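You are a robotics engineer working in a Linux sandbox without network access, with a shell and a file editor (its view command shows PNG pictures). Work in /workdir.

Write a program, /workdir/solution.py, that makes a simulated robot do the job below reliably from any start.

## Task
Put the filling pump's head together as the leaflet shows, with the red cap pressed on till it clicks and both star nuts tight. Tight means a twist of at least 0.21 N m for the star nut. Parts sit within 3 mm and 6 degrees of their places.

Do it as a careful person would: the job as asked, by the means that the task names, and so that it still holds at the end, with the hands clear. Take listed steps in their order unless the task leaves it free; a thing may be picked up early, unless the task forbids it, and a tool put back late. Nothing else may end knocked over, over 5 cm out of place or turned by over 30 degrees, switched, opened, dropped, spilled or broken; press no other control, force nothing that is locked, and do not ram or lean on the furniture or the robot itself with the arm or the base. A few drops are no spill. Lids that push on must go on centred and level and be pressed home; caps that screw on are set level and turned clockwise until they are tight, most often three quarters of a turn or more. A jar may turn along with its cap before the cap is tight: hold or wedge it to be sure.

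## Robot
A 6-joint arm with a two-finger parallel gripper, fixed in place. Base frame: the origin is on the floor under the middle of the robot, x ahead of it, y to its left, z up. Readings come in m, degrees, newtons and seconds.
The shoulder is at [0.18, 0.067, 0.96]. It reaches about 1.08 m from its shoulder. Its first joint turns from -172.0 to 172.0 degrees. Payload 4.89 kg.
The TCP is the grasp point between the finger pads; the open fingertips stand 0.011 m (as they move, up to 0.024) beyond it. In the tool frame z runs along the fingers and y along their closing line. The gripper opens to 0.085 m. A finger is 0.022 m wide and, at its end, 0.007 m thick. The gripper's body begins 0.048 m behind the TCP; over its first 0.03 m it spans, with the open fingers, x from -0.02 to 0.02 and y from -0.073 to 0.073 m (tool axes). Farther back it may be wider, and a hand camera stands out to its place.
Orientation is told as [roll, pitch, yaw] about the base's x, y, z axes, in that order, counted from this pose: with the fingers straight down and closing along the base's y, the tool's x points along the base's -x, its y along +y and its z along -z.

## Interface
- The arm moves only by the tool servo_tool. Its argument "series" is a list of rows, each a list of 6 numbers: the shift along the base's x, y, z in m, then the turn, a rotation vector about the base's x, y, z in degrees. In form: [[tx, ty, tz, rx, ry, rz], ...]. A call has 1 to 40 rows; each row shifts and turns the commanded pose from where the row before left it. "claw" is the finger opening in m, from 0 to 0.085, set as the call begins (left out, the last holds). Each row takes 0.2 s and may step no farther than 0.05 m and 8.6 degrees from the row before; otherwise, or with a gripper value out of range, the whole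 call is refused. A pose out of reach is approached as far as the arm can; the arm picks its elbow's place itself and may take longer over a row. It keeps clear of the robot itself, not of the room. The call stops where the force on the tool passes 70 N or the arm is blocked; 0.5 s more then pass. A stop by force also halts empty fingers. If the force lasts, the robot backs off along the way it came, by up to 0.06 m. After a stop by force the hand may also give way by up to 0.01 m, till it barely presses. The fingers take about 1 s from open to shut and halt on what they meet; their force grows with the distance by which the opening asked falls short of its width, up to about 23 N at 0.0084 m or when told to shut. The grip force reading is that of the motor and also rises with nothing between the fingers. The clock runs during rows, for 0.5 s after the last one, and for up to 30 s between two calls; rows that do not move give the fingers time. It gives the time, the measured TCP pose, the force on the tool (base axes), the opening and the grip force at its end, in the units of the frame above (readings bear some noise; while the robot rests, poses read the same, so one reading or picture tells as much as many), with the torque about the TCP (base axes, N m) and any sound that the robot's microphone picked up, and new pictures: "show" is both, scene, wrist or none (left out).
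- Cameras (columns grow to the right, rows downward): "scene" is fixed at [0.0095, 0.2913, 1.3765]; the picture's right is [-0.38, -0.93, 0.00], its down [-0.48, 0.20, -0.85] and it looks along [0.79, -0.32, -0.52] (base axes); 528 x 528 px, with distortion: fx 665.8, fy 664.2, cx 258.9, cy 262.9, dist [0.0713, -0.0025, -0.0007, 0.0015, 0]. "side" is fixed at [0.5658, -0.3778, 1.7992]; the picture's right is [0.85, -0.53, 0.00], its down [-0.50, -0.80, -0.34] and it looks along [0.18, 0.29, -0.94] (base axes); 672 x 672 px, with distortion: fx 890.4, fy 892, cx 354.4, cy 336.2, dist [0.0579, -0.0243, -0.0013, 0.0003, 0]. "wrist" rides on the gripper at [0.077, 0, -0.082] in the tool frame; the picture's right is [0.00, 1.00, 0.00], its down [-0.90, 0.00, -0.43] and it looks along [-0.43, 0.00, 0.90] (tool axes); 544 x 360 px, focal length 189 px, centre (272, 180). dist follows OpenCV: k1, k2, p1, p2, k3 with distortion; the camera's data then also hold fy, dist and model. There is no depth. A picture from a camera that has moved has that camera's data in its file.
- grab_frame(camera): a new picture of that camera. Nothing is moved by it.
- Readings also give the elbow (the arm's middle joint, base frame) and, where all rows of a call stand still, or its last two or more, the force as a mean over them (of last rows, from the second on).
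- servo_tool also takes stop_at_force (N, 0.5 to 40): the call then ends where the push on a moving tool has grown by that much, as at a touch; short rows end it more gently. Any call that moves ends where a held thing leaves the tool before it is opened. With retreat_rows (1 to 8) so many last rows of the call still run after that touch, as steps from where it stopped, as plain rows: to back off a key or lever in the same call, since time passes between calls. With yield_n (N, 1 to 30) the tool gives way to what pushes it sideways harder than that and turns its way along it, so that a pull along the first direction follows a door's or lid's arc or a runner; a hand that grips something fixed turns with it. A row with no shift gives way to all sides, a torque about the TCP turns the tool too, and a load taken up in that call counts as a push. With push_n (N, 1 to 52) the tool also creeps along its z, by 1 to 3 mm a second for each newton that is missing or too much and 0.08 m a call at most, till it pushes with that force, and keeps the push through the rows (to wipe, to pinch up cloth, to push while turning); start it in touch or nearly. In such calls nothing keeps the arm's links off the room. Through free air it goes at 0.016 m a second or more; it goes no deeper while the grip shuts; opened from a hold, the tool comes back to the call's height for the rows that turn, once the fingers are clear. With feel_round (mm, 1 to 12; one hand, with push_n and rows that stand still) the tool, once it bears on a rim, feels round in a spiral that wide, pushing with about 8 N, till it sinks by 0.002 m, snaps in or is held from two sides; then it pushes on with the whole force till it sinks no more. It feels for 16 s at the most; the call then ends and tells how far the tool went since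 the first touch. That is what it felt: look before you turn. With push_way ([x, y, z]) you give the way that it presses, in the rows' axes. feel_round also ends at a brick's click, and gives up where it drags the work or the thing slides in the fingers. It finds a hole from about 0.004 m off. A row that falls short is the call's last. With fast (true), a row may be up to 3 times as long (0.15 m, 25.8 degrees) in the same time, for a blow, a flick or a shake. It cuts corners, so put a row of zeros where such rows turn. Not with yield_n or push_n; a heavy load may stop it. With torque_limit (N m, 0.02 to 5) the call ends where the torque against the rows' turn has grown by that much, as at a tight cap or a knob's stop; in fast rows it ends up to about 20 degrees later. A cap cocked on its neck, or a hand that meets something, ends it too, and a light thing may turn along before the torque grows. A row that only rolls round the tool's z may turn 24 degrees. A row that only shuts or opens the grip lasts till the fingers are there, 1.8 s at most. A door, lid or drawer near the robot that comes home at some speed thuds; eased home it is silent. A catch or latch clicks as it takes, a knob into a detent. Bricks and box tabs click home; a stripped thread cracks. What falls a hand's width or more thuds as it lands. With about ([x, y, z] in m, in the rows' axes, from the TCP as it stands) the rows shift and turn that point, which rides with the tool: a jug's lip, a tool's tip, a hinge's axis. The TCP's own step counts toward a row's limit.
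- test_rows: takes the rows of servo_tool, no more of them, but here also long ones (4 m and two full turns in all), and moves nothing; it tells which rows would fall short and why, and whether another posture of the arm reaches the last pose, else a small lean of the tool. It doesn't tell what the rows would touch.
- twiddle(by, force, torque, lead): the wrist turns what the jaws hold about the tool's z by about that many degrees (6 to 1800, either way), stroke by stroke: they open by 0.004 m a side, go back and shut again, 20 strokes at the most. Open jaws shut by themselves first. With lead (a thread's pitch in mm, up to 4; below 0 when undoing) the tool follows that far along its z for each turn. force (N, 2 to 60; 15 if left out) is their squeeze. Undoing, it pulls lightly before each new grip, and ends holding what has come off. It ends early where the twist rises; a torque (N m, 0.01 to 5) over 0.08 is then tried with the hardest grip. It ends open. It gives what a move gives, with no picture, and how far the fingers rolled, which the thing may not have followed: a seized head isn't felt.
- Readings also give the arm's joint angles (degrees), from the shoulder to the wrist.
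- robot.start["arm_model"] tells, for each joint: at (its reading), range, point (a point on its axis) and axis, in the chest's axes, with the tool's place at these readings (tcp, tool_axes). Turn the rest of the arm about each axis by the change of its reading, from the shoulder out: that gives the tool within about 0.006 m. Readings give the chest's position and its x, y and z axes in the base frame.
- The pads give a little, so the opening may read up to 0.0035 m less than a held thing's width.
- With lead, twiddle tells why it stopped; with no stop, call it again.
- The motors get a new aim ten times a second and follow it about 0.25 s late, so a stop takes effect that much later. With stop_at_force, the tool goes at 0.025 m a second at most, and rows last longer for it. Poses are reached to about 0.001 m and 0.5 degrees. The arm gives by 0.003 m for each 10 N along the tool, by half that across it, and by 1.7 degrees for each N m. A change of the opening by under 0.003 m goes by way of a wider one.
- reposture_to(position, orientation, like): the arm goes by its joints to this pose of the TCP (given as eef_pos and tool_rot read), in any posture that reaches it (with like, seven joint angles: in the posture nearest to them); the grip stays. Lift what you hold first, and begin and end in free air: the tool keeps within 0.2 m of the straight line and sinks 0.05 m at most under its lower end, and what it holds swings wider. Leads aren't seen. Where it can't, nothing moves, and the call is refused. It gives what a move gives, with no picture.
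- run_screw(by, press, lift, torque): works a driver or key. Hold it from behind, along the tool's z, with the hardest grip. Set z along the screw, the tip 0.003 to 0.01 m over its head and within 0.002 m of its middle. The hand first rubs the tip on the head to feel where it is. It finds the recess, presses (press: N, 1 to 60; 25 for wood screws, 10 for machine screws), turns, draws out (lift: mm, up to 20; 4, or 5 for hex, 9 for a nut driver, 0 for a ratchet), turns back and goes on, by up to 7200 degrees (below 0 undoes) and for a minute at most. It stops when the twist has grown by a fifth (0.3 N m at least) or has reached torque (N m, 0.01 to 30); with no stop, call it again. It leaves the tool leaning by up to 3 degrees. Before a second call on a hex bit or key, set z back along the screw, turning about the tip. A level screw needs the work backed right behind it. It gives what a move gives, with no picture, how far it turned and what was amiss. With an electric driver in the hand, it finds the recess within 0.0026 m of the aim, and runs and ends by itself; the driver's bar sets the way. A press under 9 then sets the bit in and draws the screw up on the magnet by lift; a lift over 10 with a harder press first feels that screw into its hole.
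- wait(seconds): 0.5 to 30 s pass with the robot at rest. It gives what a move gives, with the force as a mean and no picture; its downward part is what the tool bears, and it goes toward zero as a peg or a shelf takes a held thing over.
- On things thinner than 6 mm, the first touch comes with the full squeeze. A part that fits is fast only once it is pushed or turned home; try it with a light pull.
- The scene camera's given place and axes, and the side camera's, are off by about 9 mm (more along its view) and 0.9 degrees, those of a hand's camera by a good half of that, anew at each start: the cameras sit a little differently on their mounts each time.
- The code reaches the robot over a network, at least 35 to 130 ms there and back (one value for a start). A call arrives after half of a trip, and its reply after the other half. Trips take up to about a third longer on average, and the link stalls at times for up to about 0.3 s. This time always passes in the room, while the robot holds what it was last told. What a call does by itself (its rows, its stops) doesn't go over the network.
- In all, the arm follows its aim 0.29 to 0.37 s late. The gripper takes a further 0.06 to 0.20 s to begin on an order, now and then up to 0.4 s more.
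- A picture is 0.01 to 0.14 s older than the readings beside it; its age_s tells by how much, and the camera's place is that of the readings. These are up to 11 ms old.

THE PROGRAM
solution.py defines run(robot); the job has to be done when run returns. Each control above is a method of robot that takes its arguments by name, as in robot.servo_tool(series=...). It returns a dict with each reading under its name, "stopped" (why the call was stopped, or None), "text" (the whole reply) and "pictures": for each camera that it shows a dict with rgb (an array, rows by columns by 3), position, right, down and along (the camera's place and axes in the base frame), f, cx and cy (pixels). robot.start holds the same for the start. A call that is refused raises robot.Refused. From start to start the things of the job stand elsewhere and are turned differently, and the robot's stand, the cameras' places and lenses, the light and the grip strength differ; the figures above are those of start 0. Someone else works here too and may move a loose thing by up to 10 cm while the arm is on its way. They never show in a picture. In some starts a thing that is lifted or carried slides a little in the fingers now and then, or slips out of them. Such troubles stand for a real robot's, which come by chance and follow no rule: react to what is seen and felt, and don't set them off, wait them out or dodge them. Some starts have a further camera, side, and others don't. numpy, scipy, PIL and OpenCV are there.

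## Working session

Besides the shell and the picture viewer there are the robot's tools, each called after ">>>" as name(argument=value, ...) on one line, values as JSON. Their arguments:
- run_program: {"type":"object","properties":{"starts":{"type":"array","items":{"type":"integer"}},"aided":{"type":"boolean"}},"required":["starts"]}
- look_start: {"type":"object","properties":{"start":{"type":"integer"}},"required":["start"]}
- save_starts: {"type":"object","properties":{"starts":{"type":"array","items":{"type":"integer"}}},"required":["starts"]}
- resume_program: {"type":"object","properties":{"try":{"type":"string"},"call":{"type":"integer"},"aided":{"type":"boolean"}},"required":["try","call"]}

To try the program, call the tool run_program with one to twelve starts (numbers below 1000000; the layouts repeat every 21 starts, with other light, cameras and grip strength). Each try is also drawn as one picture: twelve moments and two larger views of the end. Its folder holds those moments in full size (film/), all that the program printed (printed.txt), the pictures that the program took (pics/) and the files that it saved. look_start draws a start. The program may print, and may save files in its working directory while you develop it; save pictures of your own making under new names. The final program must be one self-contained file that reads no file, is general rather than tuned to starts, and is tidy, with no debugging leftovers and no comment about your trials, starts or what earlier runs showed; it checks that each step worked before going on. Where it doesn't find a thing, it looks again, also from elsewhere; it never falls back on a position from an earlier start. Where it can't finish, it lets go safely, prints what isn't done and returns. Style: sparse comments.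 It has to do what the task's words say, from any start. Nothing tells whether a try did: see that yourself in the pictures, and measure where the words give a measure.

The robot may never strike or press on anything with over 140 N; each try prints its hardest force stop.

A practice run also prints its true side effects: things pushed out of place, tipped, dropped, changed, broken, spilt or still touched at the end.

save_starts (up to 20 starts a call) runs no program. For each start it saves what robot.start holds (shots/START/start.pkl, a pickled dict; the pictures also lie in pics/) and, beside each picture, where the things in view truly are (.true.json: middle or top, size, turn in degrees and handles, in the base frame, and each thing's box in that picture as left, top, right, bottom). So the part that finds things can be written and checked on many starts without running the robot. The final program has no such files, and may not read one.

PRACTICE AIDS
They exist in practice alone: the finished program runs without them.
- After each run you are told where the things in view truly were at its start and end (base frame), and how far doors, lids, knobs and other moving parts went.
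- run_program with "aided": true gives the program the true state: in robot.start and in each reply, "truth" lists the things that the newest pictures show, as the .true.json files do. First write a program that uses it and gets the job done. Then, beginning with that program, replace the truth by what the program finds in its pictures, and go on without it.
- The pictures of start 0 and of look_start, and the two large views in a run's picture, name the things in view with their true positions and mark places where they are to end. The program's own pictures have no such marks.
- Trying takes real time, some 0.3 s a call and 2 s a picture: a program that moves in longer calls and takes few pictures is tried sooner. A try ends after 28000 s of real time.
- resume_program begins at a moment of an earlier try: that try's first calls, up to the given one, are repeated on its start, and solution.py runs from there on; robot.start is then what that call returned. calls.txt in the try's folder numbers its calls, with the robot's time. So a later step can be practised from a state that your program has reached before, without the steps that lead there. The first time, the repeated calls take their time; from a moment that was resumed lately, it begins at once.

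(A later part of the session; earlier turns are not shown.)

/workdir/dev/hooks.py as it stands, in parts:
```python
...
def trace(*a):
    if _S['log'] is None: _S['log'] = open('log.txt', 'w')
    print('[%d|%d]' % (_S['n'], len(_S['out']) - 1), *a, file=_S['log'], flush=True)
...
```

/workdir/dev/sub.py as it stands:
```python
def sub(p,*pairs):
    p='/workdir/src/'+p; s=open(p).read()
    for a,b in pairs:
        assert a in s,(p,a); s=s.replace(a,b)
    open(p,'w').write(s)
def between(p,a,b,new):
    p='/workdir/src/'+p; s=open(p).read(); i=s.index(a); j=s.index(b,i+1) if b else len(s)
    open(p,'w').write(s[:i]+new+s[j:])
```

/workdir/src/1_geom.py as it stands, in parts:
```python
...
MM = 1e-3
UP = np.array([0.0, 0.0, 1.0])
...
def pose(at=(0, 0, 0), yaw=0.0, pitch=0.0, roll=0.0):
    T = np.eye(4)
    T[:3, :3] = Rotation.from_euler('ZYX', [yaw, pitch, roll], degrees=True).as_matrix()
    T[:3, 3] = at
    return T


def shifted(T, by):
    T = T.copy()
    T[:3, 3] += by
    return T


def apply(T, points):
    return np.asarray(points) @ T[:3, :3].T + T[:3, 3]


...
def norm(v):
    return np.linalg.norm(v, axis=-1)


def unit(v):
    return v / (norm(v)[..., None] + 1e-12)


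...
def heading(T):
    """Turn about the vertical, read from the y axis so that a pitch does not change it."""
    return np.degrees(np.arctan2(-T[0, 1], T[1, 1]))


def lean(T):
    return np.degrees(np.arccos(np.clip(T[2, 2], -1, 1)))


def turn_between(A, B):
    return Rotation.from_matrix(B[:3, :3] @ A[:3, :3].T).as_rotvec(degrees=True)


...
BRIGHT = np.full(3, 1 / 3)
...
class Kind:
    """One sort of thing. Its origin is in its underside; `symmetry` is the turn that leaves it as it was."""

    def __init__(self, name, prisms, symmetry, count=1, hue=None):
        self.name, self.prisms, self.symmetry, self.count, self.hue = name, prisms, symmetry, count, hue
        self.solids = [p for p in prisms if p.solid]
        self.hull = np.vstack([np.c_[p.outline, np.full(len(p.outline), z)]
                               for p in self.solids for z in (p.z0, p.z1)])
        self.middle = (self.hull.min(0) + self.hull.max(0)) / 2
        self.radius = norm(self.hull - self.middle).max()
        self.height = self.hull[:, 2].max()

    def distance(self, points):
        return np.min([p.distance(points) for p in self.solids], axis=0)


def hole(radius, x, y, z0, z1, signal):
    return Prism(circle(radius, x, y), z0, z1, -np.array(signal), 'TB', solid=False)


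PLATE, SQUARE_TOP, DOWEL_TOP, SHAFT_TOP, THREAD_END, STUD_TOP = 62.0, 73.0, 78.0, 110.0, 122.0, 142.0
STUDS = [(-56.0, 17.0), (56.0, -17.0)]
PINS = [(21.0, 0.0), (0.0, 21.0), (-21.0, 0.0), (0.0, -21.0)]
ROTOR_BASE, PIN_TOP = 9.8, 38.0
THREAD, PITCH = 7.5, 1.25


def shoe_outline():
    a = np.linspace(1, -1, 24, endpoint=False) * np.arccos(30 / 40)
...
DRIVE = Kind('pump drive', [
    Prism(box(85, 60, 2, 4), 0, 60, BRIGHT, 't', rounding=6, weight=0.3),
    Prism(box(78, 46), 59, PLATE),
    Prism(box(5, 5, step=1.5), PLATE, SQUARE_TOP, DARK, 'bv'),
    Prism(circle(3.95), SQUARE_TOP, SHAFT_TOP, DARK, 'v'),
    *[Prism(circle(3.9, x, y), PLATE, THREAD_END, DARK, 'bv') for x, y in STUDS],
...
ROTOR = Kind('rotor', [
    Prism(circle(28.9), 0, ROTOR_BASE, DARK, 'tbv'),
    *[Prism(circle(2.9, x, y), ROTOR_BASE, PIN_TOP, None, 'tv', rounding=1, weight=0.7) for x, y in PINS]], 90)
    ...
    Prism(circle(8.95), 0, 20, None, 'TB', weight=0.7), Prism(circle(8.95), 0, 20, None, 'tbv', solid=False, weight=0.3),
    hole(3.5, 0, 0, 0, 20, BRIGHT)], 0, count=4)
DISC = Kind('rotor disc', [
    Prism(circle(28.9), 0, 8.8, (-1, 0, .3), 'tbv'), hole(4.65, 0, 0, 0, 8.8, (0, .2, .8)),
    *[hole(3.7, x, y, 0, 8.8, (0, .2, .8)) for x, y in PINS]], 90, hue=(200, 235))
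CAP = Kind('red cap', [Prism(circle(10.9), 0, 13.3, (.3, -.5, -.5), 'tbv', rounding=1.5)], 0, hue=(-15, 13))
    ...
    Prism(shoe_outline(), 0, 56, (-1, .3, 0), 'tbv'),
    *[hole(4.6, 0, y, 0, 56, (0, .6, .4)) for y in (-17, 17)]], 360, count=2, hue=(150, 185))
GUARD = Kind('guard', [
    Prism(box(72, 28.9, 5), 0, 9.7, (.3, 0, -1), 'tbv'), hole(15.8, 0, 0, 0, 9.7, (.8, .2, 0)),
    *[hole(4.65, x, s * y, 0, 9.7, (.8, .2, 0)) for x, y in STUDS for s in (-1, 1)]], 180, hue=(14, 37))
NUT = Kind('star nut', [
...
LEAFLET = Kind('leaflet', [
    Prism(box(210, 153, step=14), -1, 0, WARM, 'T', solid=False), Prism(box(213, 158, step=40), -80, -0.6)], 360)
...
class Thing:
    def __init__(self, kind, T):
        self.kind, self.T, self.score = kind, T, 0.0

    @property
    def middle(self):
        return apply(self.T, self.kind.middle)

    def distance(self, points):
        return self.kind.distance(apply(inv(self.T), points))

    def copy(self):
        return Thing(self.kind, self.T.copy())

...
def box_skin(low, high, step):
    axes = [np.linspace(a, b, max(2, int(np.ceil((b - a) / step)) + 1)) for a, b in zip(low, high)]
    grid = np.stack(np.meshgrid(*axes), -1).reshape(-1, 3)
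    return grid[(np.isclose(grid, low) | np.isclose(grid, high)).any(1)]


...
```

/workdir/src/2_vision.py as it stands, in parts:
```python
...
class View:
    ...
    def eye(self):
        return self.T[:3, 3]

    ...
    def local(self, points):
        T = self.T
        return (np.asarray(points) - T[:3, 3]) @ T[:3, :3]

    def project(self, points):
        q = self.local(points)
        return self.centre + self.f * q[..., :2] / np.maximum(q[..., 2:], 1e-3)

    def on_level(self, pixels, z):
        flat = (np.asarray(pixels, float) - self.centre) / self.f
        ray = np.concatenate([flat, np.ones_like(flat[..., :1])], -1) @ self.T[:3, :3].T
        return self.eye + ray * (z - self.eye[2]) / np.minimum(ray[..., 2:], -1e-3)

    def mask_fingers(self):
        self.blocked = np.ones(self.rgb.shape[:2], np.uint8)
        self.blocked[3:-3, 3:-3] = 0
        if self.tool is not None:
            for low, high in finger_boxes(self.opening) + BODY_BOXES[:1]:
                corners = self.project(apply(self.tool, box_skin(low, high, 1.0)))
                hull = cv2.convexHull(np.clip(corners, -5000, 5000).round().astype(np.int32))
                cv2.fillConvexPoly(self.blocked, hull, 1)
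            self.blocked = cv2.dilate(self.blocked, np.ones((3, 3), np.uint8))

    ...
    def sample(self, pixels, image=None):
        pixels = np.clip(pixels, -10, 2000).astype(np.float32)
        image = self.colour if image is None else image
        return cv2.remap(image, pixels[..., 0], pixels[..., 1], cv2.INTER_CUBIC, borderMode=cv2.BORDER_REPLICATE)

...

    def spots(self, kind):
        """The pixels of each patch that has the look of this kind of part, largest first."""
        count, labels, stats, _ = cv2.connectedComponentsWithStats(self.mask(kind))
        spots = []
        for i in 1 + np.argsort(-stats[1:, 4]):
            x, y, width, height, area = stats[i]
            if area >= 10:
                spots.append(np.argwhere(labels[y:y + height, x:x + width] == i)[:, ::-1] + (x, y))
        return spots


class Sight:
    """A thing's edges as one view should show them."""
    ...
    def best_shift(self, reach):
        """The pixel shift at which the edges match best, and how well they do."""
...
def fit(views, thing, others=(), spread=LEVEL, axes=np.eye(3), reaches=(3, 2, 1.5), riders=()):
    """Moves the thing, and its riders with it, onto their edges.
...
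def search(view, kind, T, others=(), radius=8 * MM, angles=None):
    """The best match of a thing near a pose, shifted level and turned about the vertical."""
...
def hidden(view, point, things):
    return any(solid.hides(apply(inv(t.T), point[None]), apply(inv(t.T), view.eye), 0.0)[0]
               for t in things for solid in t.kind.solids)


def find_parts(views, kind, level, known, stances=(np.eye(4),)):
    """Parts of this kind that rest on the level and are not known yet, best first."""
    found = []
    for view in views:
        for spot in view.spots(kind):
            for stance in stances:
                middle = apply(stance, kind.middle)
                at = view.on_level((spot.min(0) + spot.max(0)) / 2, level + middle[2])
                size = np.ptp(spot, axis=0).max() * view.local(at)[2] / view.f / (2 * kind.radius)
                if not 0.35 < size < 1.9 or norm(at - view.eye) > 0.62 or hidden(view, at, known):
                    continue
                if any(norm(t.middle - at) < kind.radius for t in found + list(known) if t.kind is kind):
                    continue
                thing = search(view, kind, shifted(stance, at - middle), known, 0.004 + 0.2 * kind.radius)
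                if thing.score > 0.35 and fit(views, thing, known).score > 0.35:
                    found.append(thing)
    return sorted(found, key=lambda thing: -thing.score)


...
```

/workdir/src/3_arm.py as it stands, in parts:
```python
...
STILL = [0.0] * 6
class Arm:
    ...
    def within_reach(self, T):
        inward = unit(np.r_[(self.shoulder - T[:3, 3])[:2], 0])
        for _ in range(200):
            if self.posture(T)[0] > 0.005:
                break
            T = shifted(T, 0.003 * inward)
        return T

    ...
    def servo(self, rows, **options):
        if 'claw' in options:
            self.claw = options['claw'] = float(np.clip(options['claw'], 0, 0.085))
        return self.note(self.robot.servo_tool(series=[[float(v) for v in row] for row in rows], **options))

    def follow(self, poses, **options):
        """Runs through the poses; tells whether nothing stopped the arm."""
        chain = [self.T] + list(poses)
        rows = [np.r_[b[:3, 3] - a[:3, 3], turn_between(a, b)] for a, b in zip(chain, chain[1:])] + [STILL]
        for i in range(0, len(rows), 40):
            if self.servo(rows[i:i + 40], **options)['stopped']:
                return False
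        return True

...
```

```bash
cd /workdir && cp -r src src_bak1 && python - <<'E'
import sys; sys.path.insert(0,'dev')
from sub import *
sub('1_geom.py',
('''    """One sort of thing. Its origin is in its underside; `symmetry` is the turn that leaves it as it was."""

    def __init__(self, name, prisms, symmetry, count=1, hue=None):
        self.name, self.prisms, self.symmetry, self.count, self.hue = name, prisms, symmetry, count, hue
''','''    """One sort of thing, with its origin in its underside.

    `symmetry` is the turn that leaves it as it was (0 if it is round); one that `flips` is the same either way up.
    """

    def __init__(self, name, prisms, symmetry, count=1, hue=None, flips=False):
        self.name, self.prisms, self.symmetry = name, prisms, symmetry
        self.count, self.hue, self.flips = count, hue, flips
'''),
('''        return np.min([p.distance(points) for p in self.solids], axis=0)

''','''        return np.min([p.distance(points) for p in self.solids], axis=0)

    def tidy(self, T):
        """The same pose, told the right way up and, for a round part, with a level y axis."""
        if self.flips and T[2, 2] < 0:
            T = T @ pose(self.height * UP, roll=180)
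        if not self.symmetry and lean(T) > 1:
            T = T @ pose(yaw=np.degrees(np.arctan2(T[2, 1], T[2, 0])))
        return T

    def resting(self, T, at):
        """The pose shifted so that the part stands on a point with its middle above it."""
        return shifted(T, at - np.r_[apply(T, self.middle)[:2], apply(T, self.hull)[:, 2].min()])

'''),
("hole(3.5, 0, 0, 0, 20, BRIGHT)], 0, count=4)","hole(3.5, 0, 0, 0, 20, BRIGHT)], 0, count=4, flips=True)"),
("90, hue=(200, 235))","90, hue=(200, 235), flips=True)"),
("count=2, hue=(150, 185))","count=2, hue=(150, 185), flips=True)"),
("180, hue=(14, 37))","180, hue=(14, 37), flips=True)"),
('''    def __init__(self, kind, T):
        self.kind, self.T, self.score = kind, T, 0.0
''','''    def __init__(self, kind, T):
        self.kind, self.T, self.score, self.sure = kind, T, 0.0, True

    @property
    def corners(self):
        return apply(self.T, self.kind.hull)

    @property
    def period(self):
        """The turn about the vertical that leaves it as it was."""
        return self.kind.symmetry if lean(self.T) < 2 else 360
'''))

sub('2_vision.py',
('''    def spots(self, kind):
        """The pixels of each patch that has the look of this kind of part, largest first."""
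        count, labels, stats, _ = cv2.connectedComponentsWithStats(self.mask(kind))
''','''    def outline(self, points):
        return cv2.convexHull(np.clip(self.project(points), -5000, 5000).round().astype(np.int32))

    def unexplained(self, kind, known):
        """The mask without the known things that could be taken for such a part."""
        explained = np.zeros_like(self.blocked)
        for thing in known:
            if thing.kind is LEAFLET:
                cv2.fillConvexPoly(explained, self.outline(apply(thing.T, box_skin((-.21, -.153, 0), (.21, .153, 0), 1))), 1)
            elif thing.kind is DRIVE and kind is ROTOR:
                body = apply(thing.T, box_skin((-.085, -.06, 0), (.085, .06, .06), 1))
                cv2.fillConvexPoly(explained, self.outline(body), 1)
                cv2.fillConvexPoly(explained, self.outline(body[body[:, 2] > body[:, 2].mean()]), 0)
            elif thing.kind is kind and self.local(thing.middle)[2] > kind.radius:
                cv2.fillConvexPoly(explained, self.outline(thing.corners), 1)
        return self.mask(kind) * (1 - cv2.dilate(explained, np.ones((5, 5))))

    def spots(self, kind, known=()):
        """The pixels of each patch that has the look of this kind of part, largest first."""
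        count, labels, stats, _ = cv2.connectedComponentsWithStats(self.unexplained(kind, known))
'''),
('''                corners = self.project(apply(self.tool, box_skin(low, high, 1.0)))
                hull = cv2.convexHull(np.clip(corners, -5000, 5000).round().astype(np.int32))
                cv2.fillConvexPoly(self.blocked, hull, 1)
''','''                cv2.fillConvexPoly(self.blocked, self.outline(apply(self.tool, box_skin(low, high, 1.0))), 1)
'''),
('''def find_parts(views, kind, level, known, stances=(np.eye(4),)):
    """Parts of this kind that rest on the level and are not known yet, best first."""
    found = []
    for view in views:
        for spot in view.spots(kind):
            for stance in stances:
                middle = apply(stance, kind.middle)
                at = view.on_level((spot.min(0) + spot.max(0)) / 2, level + middle[2])
                size = np.ptp(spot, axis=0).max() * view.local(at)[2] / view.f / (2 * kind.radius)
                if not 0.35 < size < 1.9 or norm(at - view.eye) > 0.62 or hidden(view, at, known):
                    continue
                if any(norm(t.middle - at) < kind.radius for t in found + list(known) if t.kind is kind):
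                    continue
                thing = search(view, kind, shifted(stance, at - middle), known, 0.004 + 0.2 * kind.radius)
                if thing.score > 0.35 and fit(views, thing, known).score > 0.35:
                    found.append(thing)
    return sorted(found, key=lambda thing: -thing.score)
''','''def spot_size(view, spot, kind, at):
    return np.ptp(spot, axis=0).max() * view.local(at)[2] / view.f / (2 * kind.radius)


def find_upright(views, kind, level, known):
    """Parts of this kind that stand on the bench and are not known yet, best first."""
    found = []
    for view in views:
        for spot in view.spots(kind):
            at = view.on_level((spot.min(0) + spot.max(0)) / 2, level + kind.middle[2])
            if not 0.35 < spot_size(view, spot, kind, at) < 1.9 or norm(at - view.eye) > 0.62 or hidden(view, at, known):
                continue
            if any(norm(t.middle - at) < kind.radius for t in found + list(known) if t.kind is kind):
                continue
            thing = search(view, kind, pose(at - kind.middle), known, 0.004 + 0.2 * kind.radius)
            if thing.score > 0.35 and fit(views, thing, known).score > 0.35:
                found.append(thing)
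    return sorted(found, key=lambda thing: -thing.score)


def suspects(view, kind, level, known):
    """Where patches of the part's look would lie if they rested on what is behind them."""
    places = []
    for spot in view.spots(kind, known):
        ray = np.linspace(*(view.on_level(spot.mean(0), level + z) for z in (0.16, kind.middle[2])), 70)
        touching = np.min([t.distance(ray) for t in known if t.kind is not LEAFLET], axis=0) < 0
        at = ray[max(0, touching.argmax() - 3)] if touching.any() else ray[-1]
        if 0.3 < spot_size(view, spot, kind, at) < 2 and norm(at - view.eye) < 0.62:
            places.append(at)
    return places


@lru_cache(None)
def attitudes(kind):
    """Turns that cover all the ways in which a part may lie."""
    spins = np.linspace(0, kind.symmetry, max(1, int(np.ceil(kind.symmetry / 22.5))), endpoint=False)
    return [pose(yaw=yaw, pitch=tip) @ pose(yaw=spin)
            for tip in np.arange(0, 91 if kind.flips else 181, 22.5) for spin in spins
            for yaw in np.linspace(0, 360, max(1, round(16 * np.sin(np.radians(tip)))), endpoint=False)]


def find_tumbled(views, kind, near, level, known):
    """A part in any pose, close to the first view's line of sight through `near`."""
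    masks = [view.unexplained(kind, known) for view in views]
    ray = np.linspace(*(views[0].on_level(views[0].project(near), level + z) for z in (0.16, 0.004)), 60)
    aside = np.linspace(-1, 1, 9) * (0.004 + 0.5 * kind.radius)
    grid = ray[:, None] + [(x, y, 0) for x in aside for y in aside]
    votes = -40 * norm(grid - near) ** 2
    for view, mask in zip(views, masks):
        blur = 0.45 * kind.radius * view.f / norm(near - view.eye)
        votes += view.sample(view.project(grid), cv2.GaussianBlur(mask.astype(np.float32), (0, 0), blur))
    centre = grid.reshape(-1, 3)[votes.argmax()]
    body = kind.prisms[0]
    shell = np.vstack([np.c_[body.outline[::2], np.full(len(body.outline[::2]), z)] for z in (body.z0, body.z1)])
    trials = [Thing(kind, shifted(T, centre - apply(T, np.r_[body.centre, (body.z0 + body.z1) / 2])))
              for T in attitudes(kind)]

    def overlap(thing):
        total = 0.0
        for view, mask in zip(views, masks):
            shape = cv2.fillConvexPoly(np.zeros_like(mask), view.outline(apply(thing.T, shell)), 1)
            total += cv2.countNonZero(shape & mask) - 0.35 * cv2.countNonZero(shape)
        return total

    trials = sorted(trials, key=overlap, reverse=True)[:48]
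    for thing in trials:
        pull, stiffness = np.zeros(3), 0.02 * np.eye(3)
        for view in views:
            sight, distance = Sight(view, thing, known), norm(view.eye - thing.middle)
            score, shift = sight.best_shift(int(np.clip((0.005 + 0.15 * kind.radius) * view.f / distance, 3, 20)))
            line = unit(view.eye - thing.middle)
            across = max(score, 0) * sight.share * (np.eye(3) - np.outer(line, line))
            pull += across @ (view.on_level(view.project(thing.middle) + shift, thing.middle[2]) - thing.middle)
            stiffness += across
        thing.T, thing.score = shifted(thing.T, np.linalg.solve(stiffness, pull)), np.trace(stiffness)
    trials = sorted(trials, key=lambda thing: -thing.score)[:10 if len(views) > 1 else 3]
    for thing in trials:
        fit(views, thing, known, [0.01] * 3 + [0.3] * 3, reaches=(8, 5, 3, 2, 1.5)[kind.radius < 0.025:])
        thing.score -= 20 * max(0, level - 2 * MM - thing.corners[:, 2].min()) * (len(views) > 1)
    return come_to_rest(views, max(trials, key=lambda thing: thing.score), level, known)


def come_to_rest(views, thing, level, known):
    """Stands a fitted part exactly on the bench if that suits the views as well."""
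    kind, foot = thing.kind, np.r_[thing.middle[:2], level]
    thing.T = kind.tidy(thing.T)
    if thing.corners[:, 2].min() < level + 3 * MM:
        thing.T = kind.resting(thing.T, foot)
        if lean(thing.T) < 9:
            flat = fit(views, Thing(kind, kind.resting(pose(yaw=heading(thing.T)), foot)), known)
            if flat.score > thing.score - 0.04 or lean(thing.T) < 2:
                return flat
    return thing
'''))

sub('3_arm.py',
('''    def follow(self, poses, **options):
        """Runs through the poses; tells whether nothing stopped the arm."""
        chain = [self.T] + list(poses)
        rows = [np.r_[b[:3, 3] - a[:3, 3], turn_between(a, b)] for a, b in zip(chain, chain[1:])] + [STILL]
''','''    def rows(self, poses):
        return [[*(b[:3, 3] - a[:3, 3]), *turn_between(a, b)] for a, b in zip([self.T] + poses, poses)]

    def attains(self, goal):
        """Asks the robot whether it could come down to this pose."""
        above = self.within_reach(shifted(goal, 0.1 * UP))
        rows = self.rows(self.line(self.T, above, 0.1, 20) + self.line(above, goal))
        return 'fall short' not in self.robot.test_rows(series=np.array(rows).tolist())['text']

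    def follow(self, poses, **options):
        """Runs through the poses; tells whether nothing stopped the arm."""
        rows = self.rows(poses) + [STILL]
'''),
("series=[[float(v) for v in row] for row in rows], **options","series=np.array(rows, float).tolist(), **options"))
E
grep -n "find_parts" src/*.py dev/*.py
```

```text
src/5_job.py:90:                for part in find_parts(views, kind, bench.level, bench.things):
dev/d1.py:15:        F=find_parts(hi,k,lv,known); out+=' '+k.name.split()[-1]+':'
```

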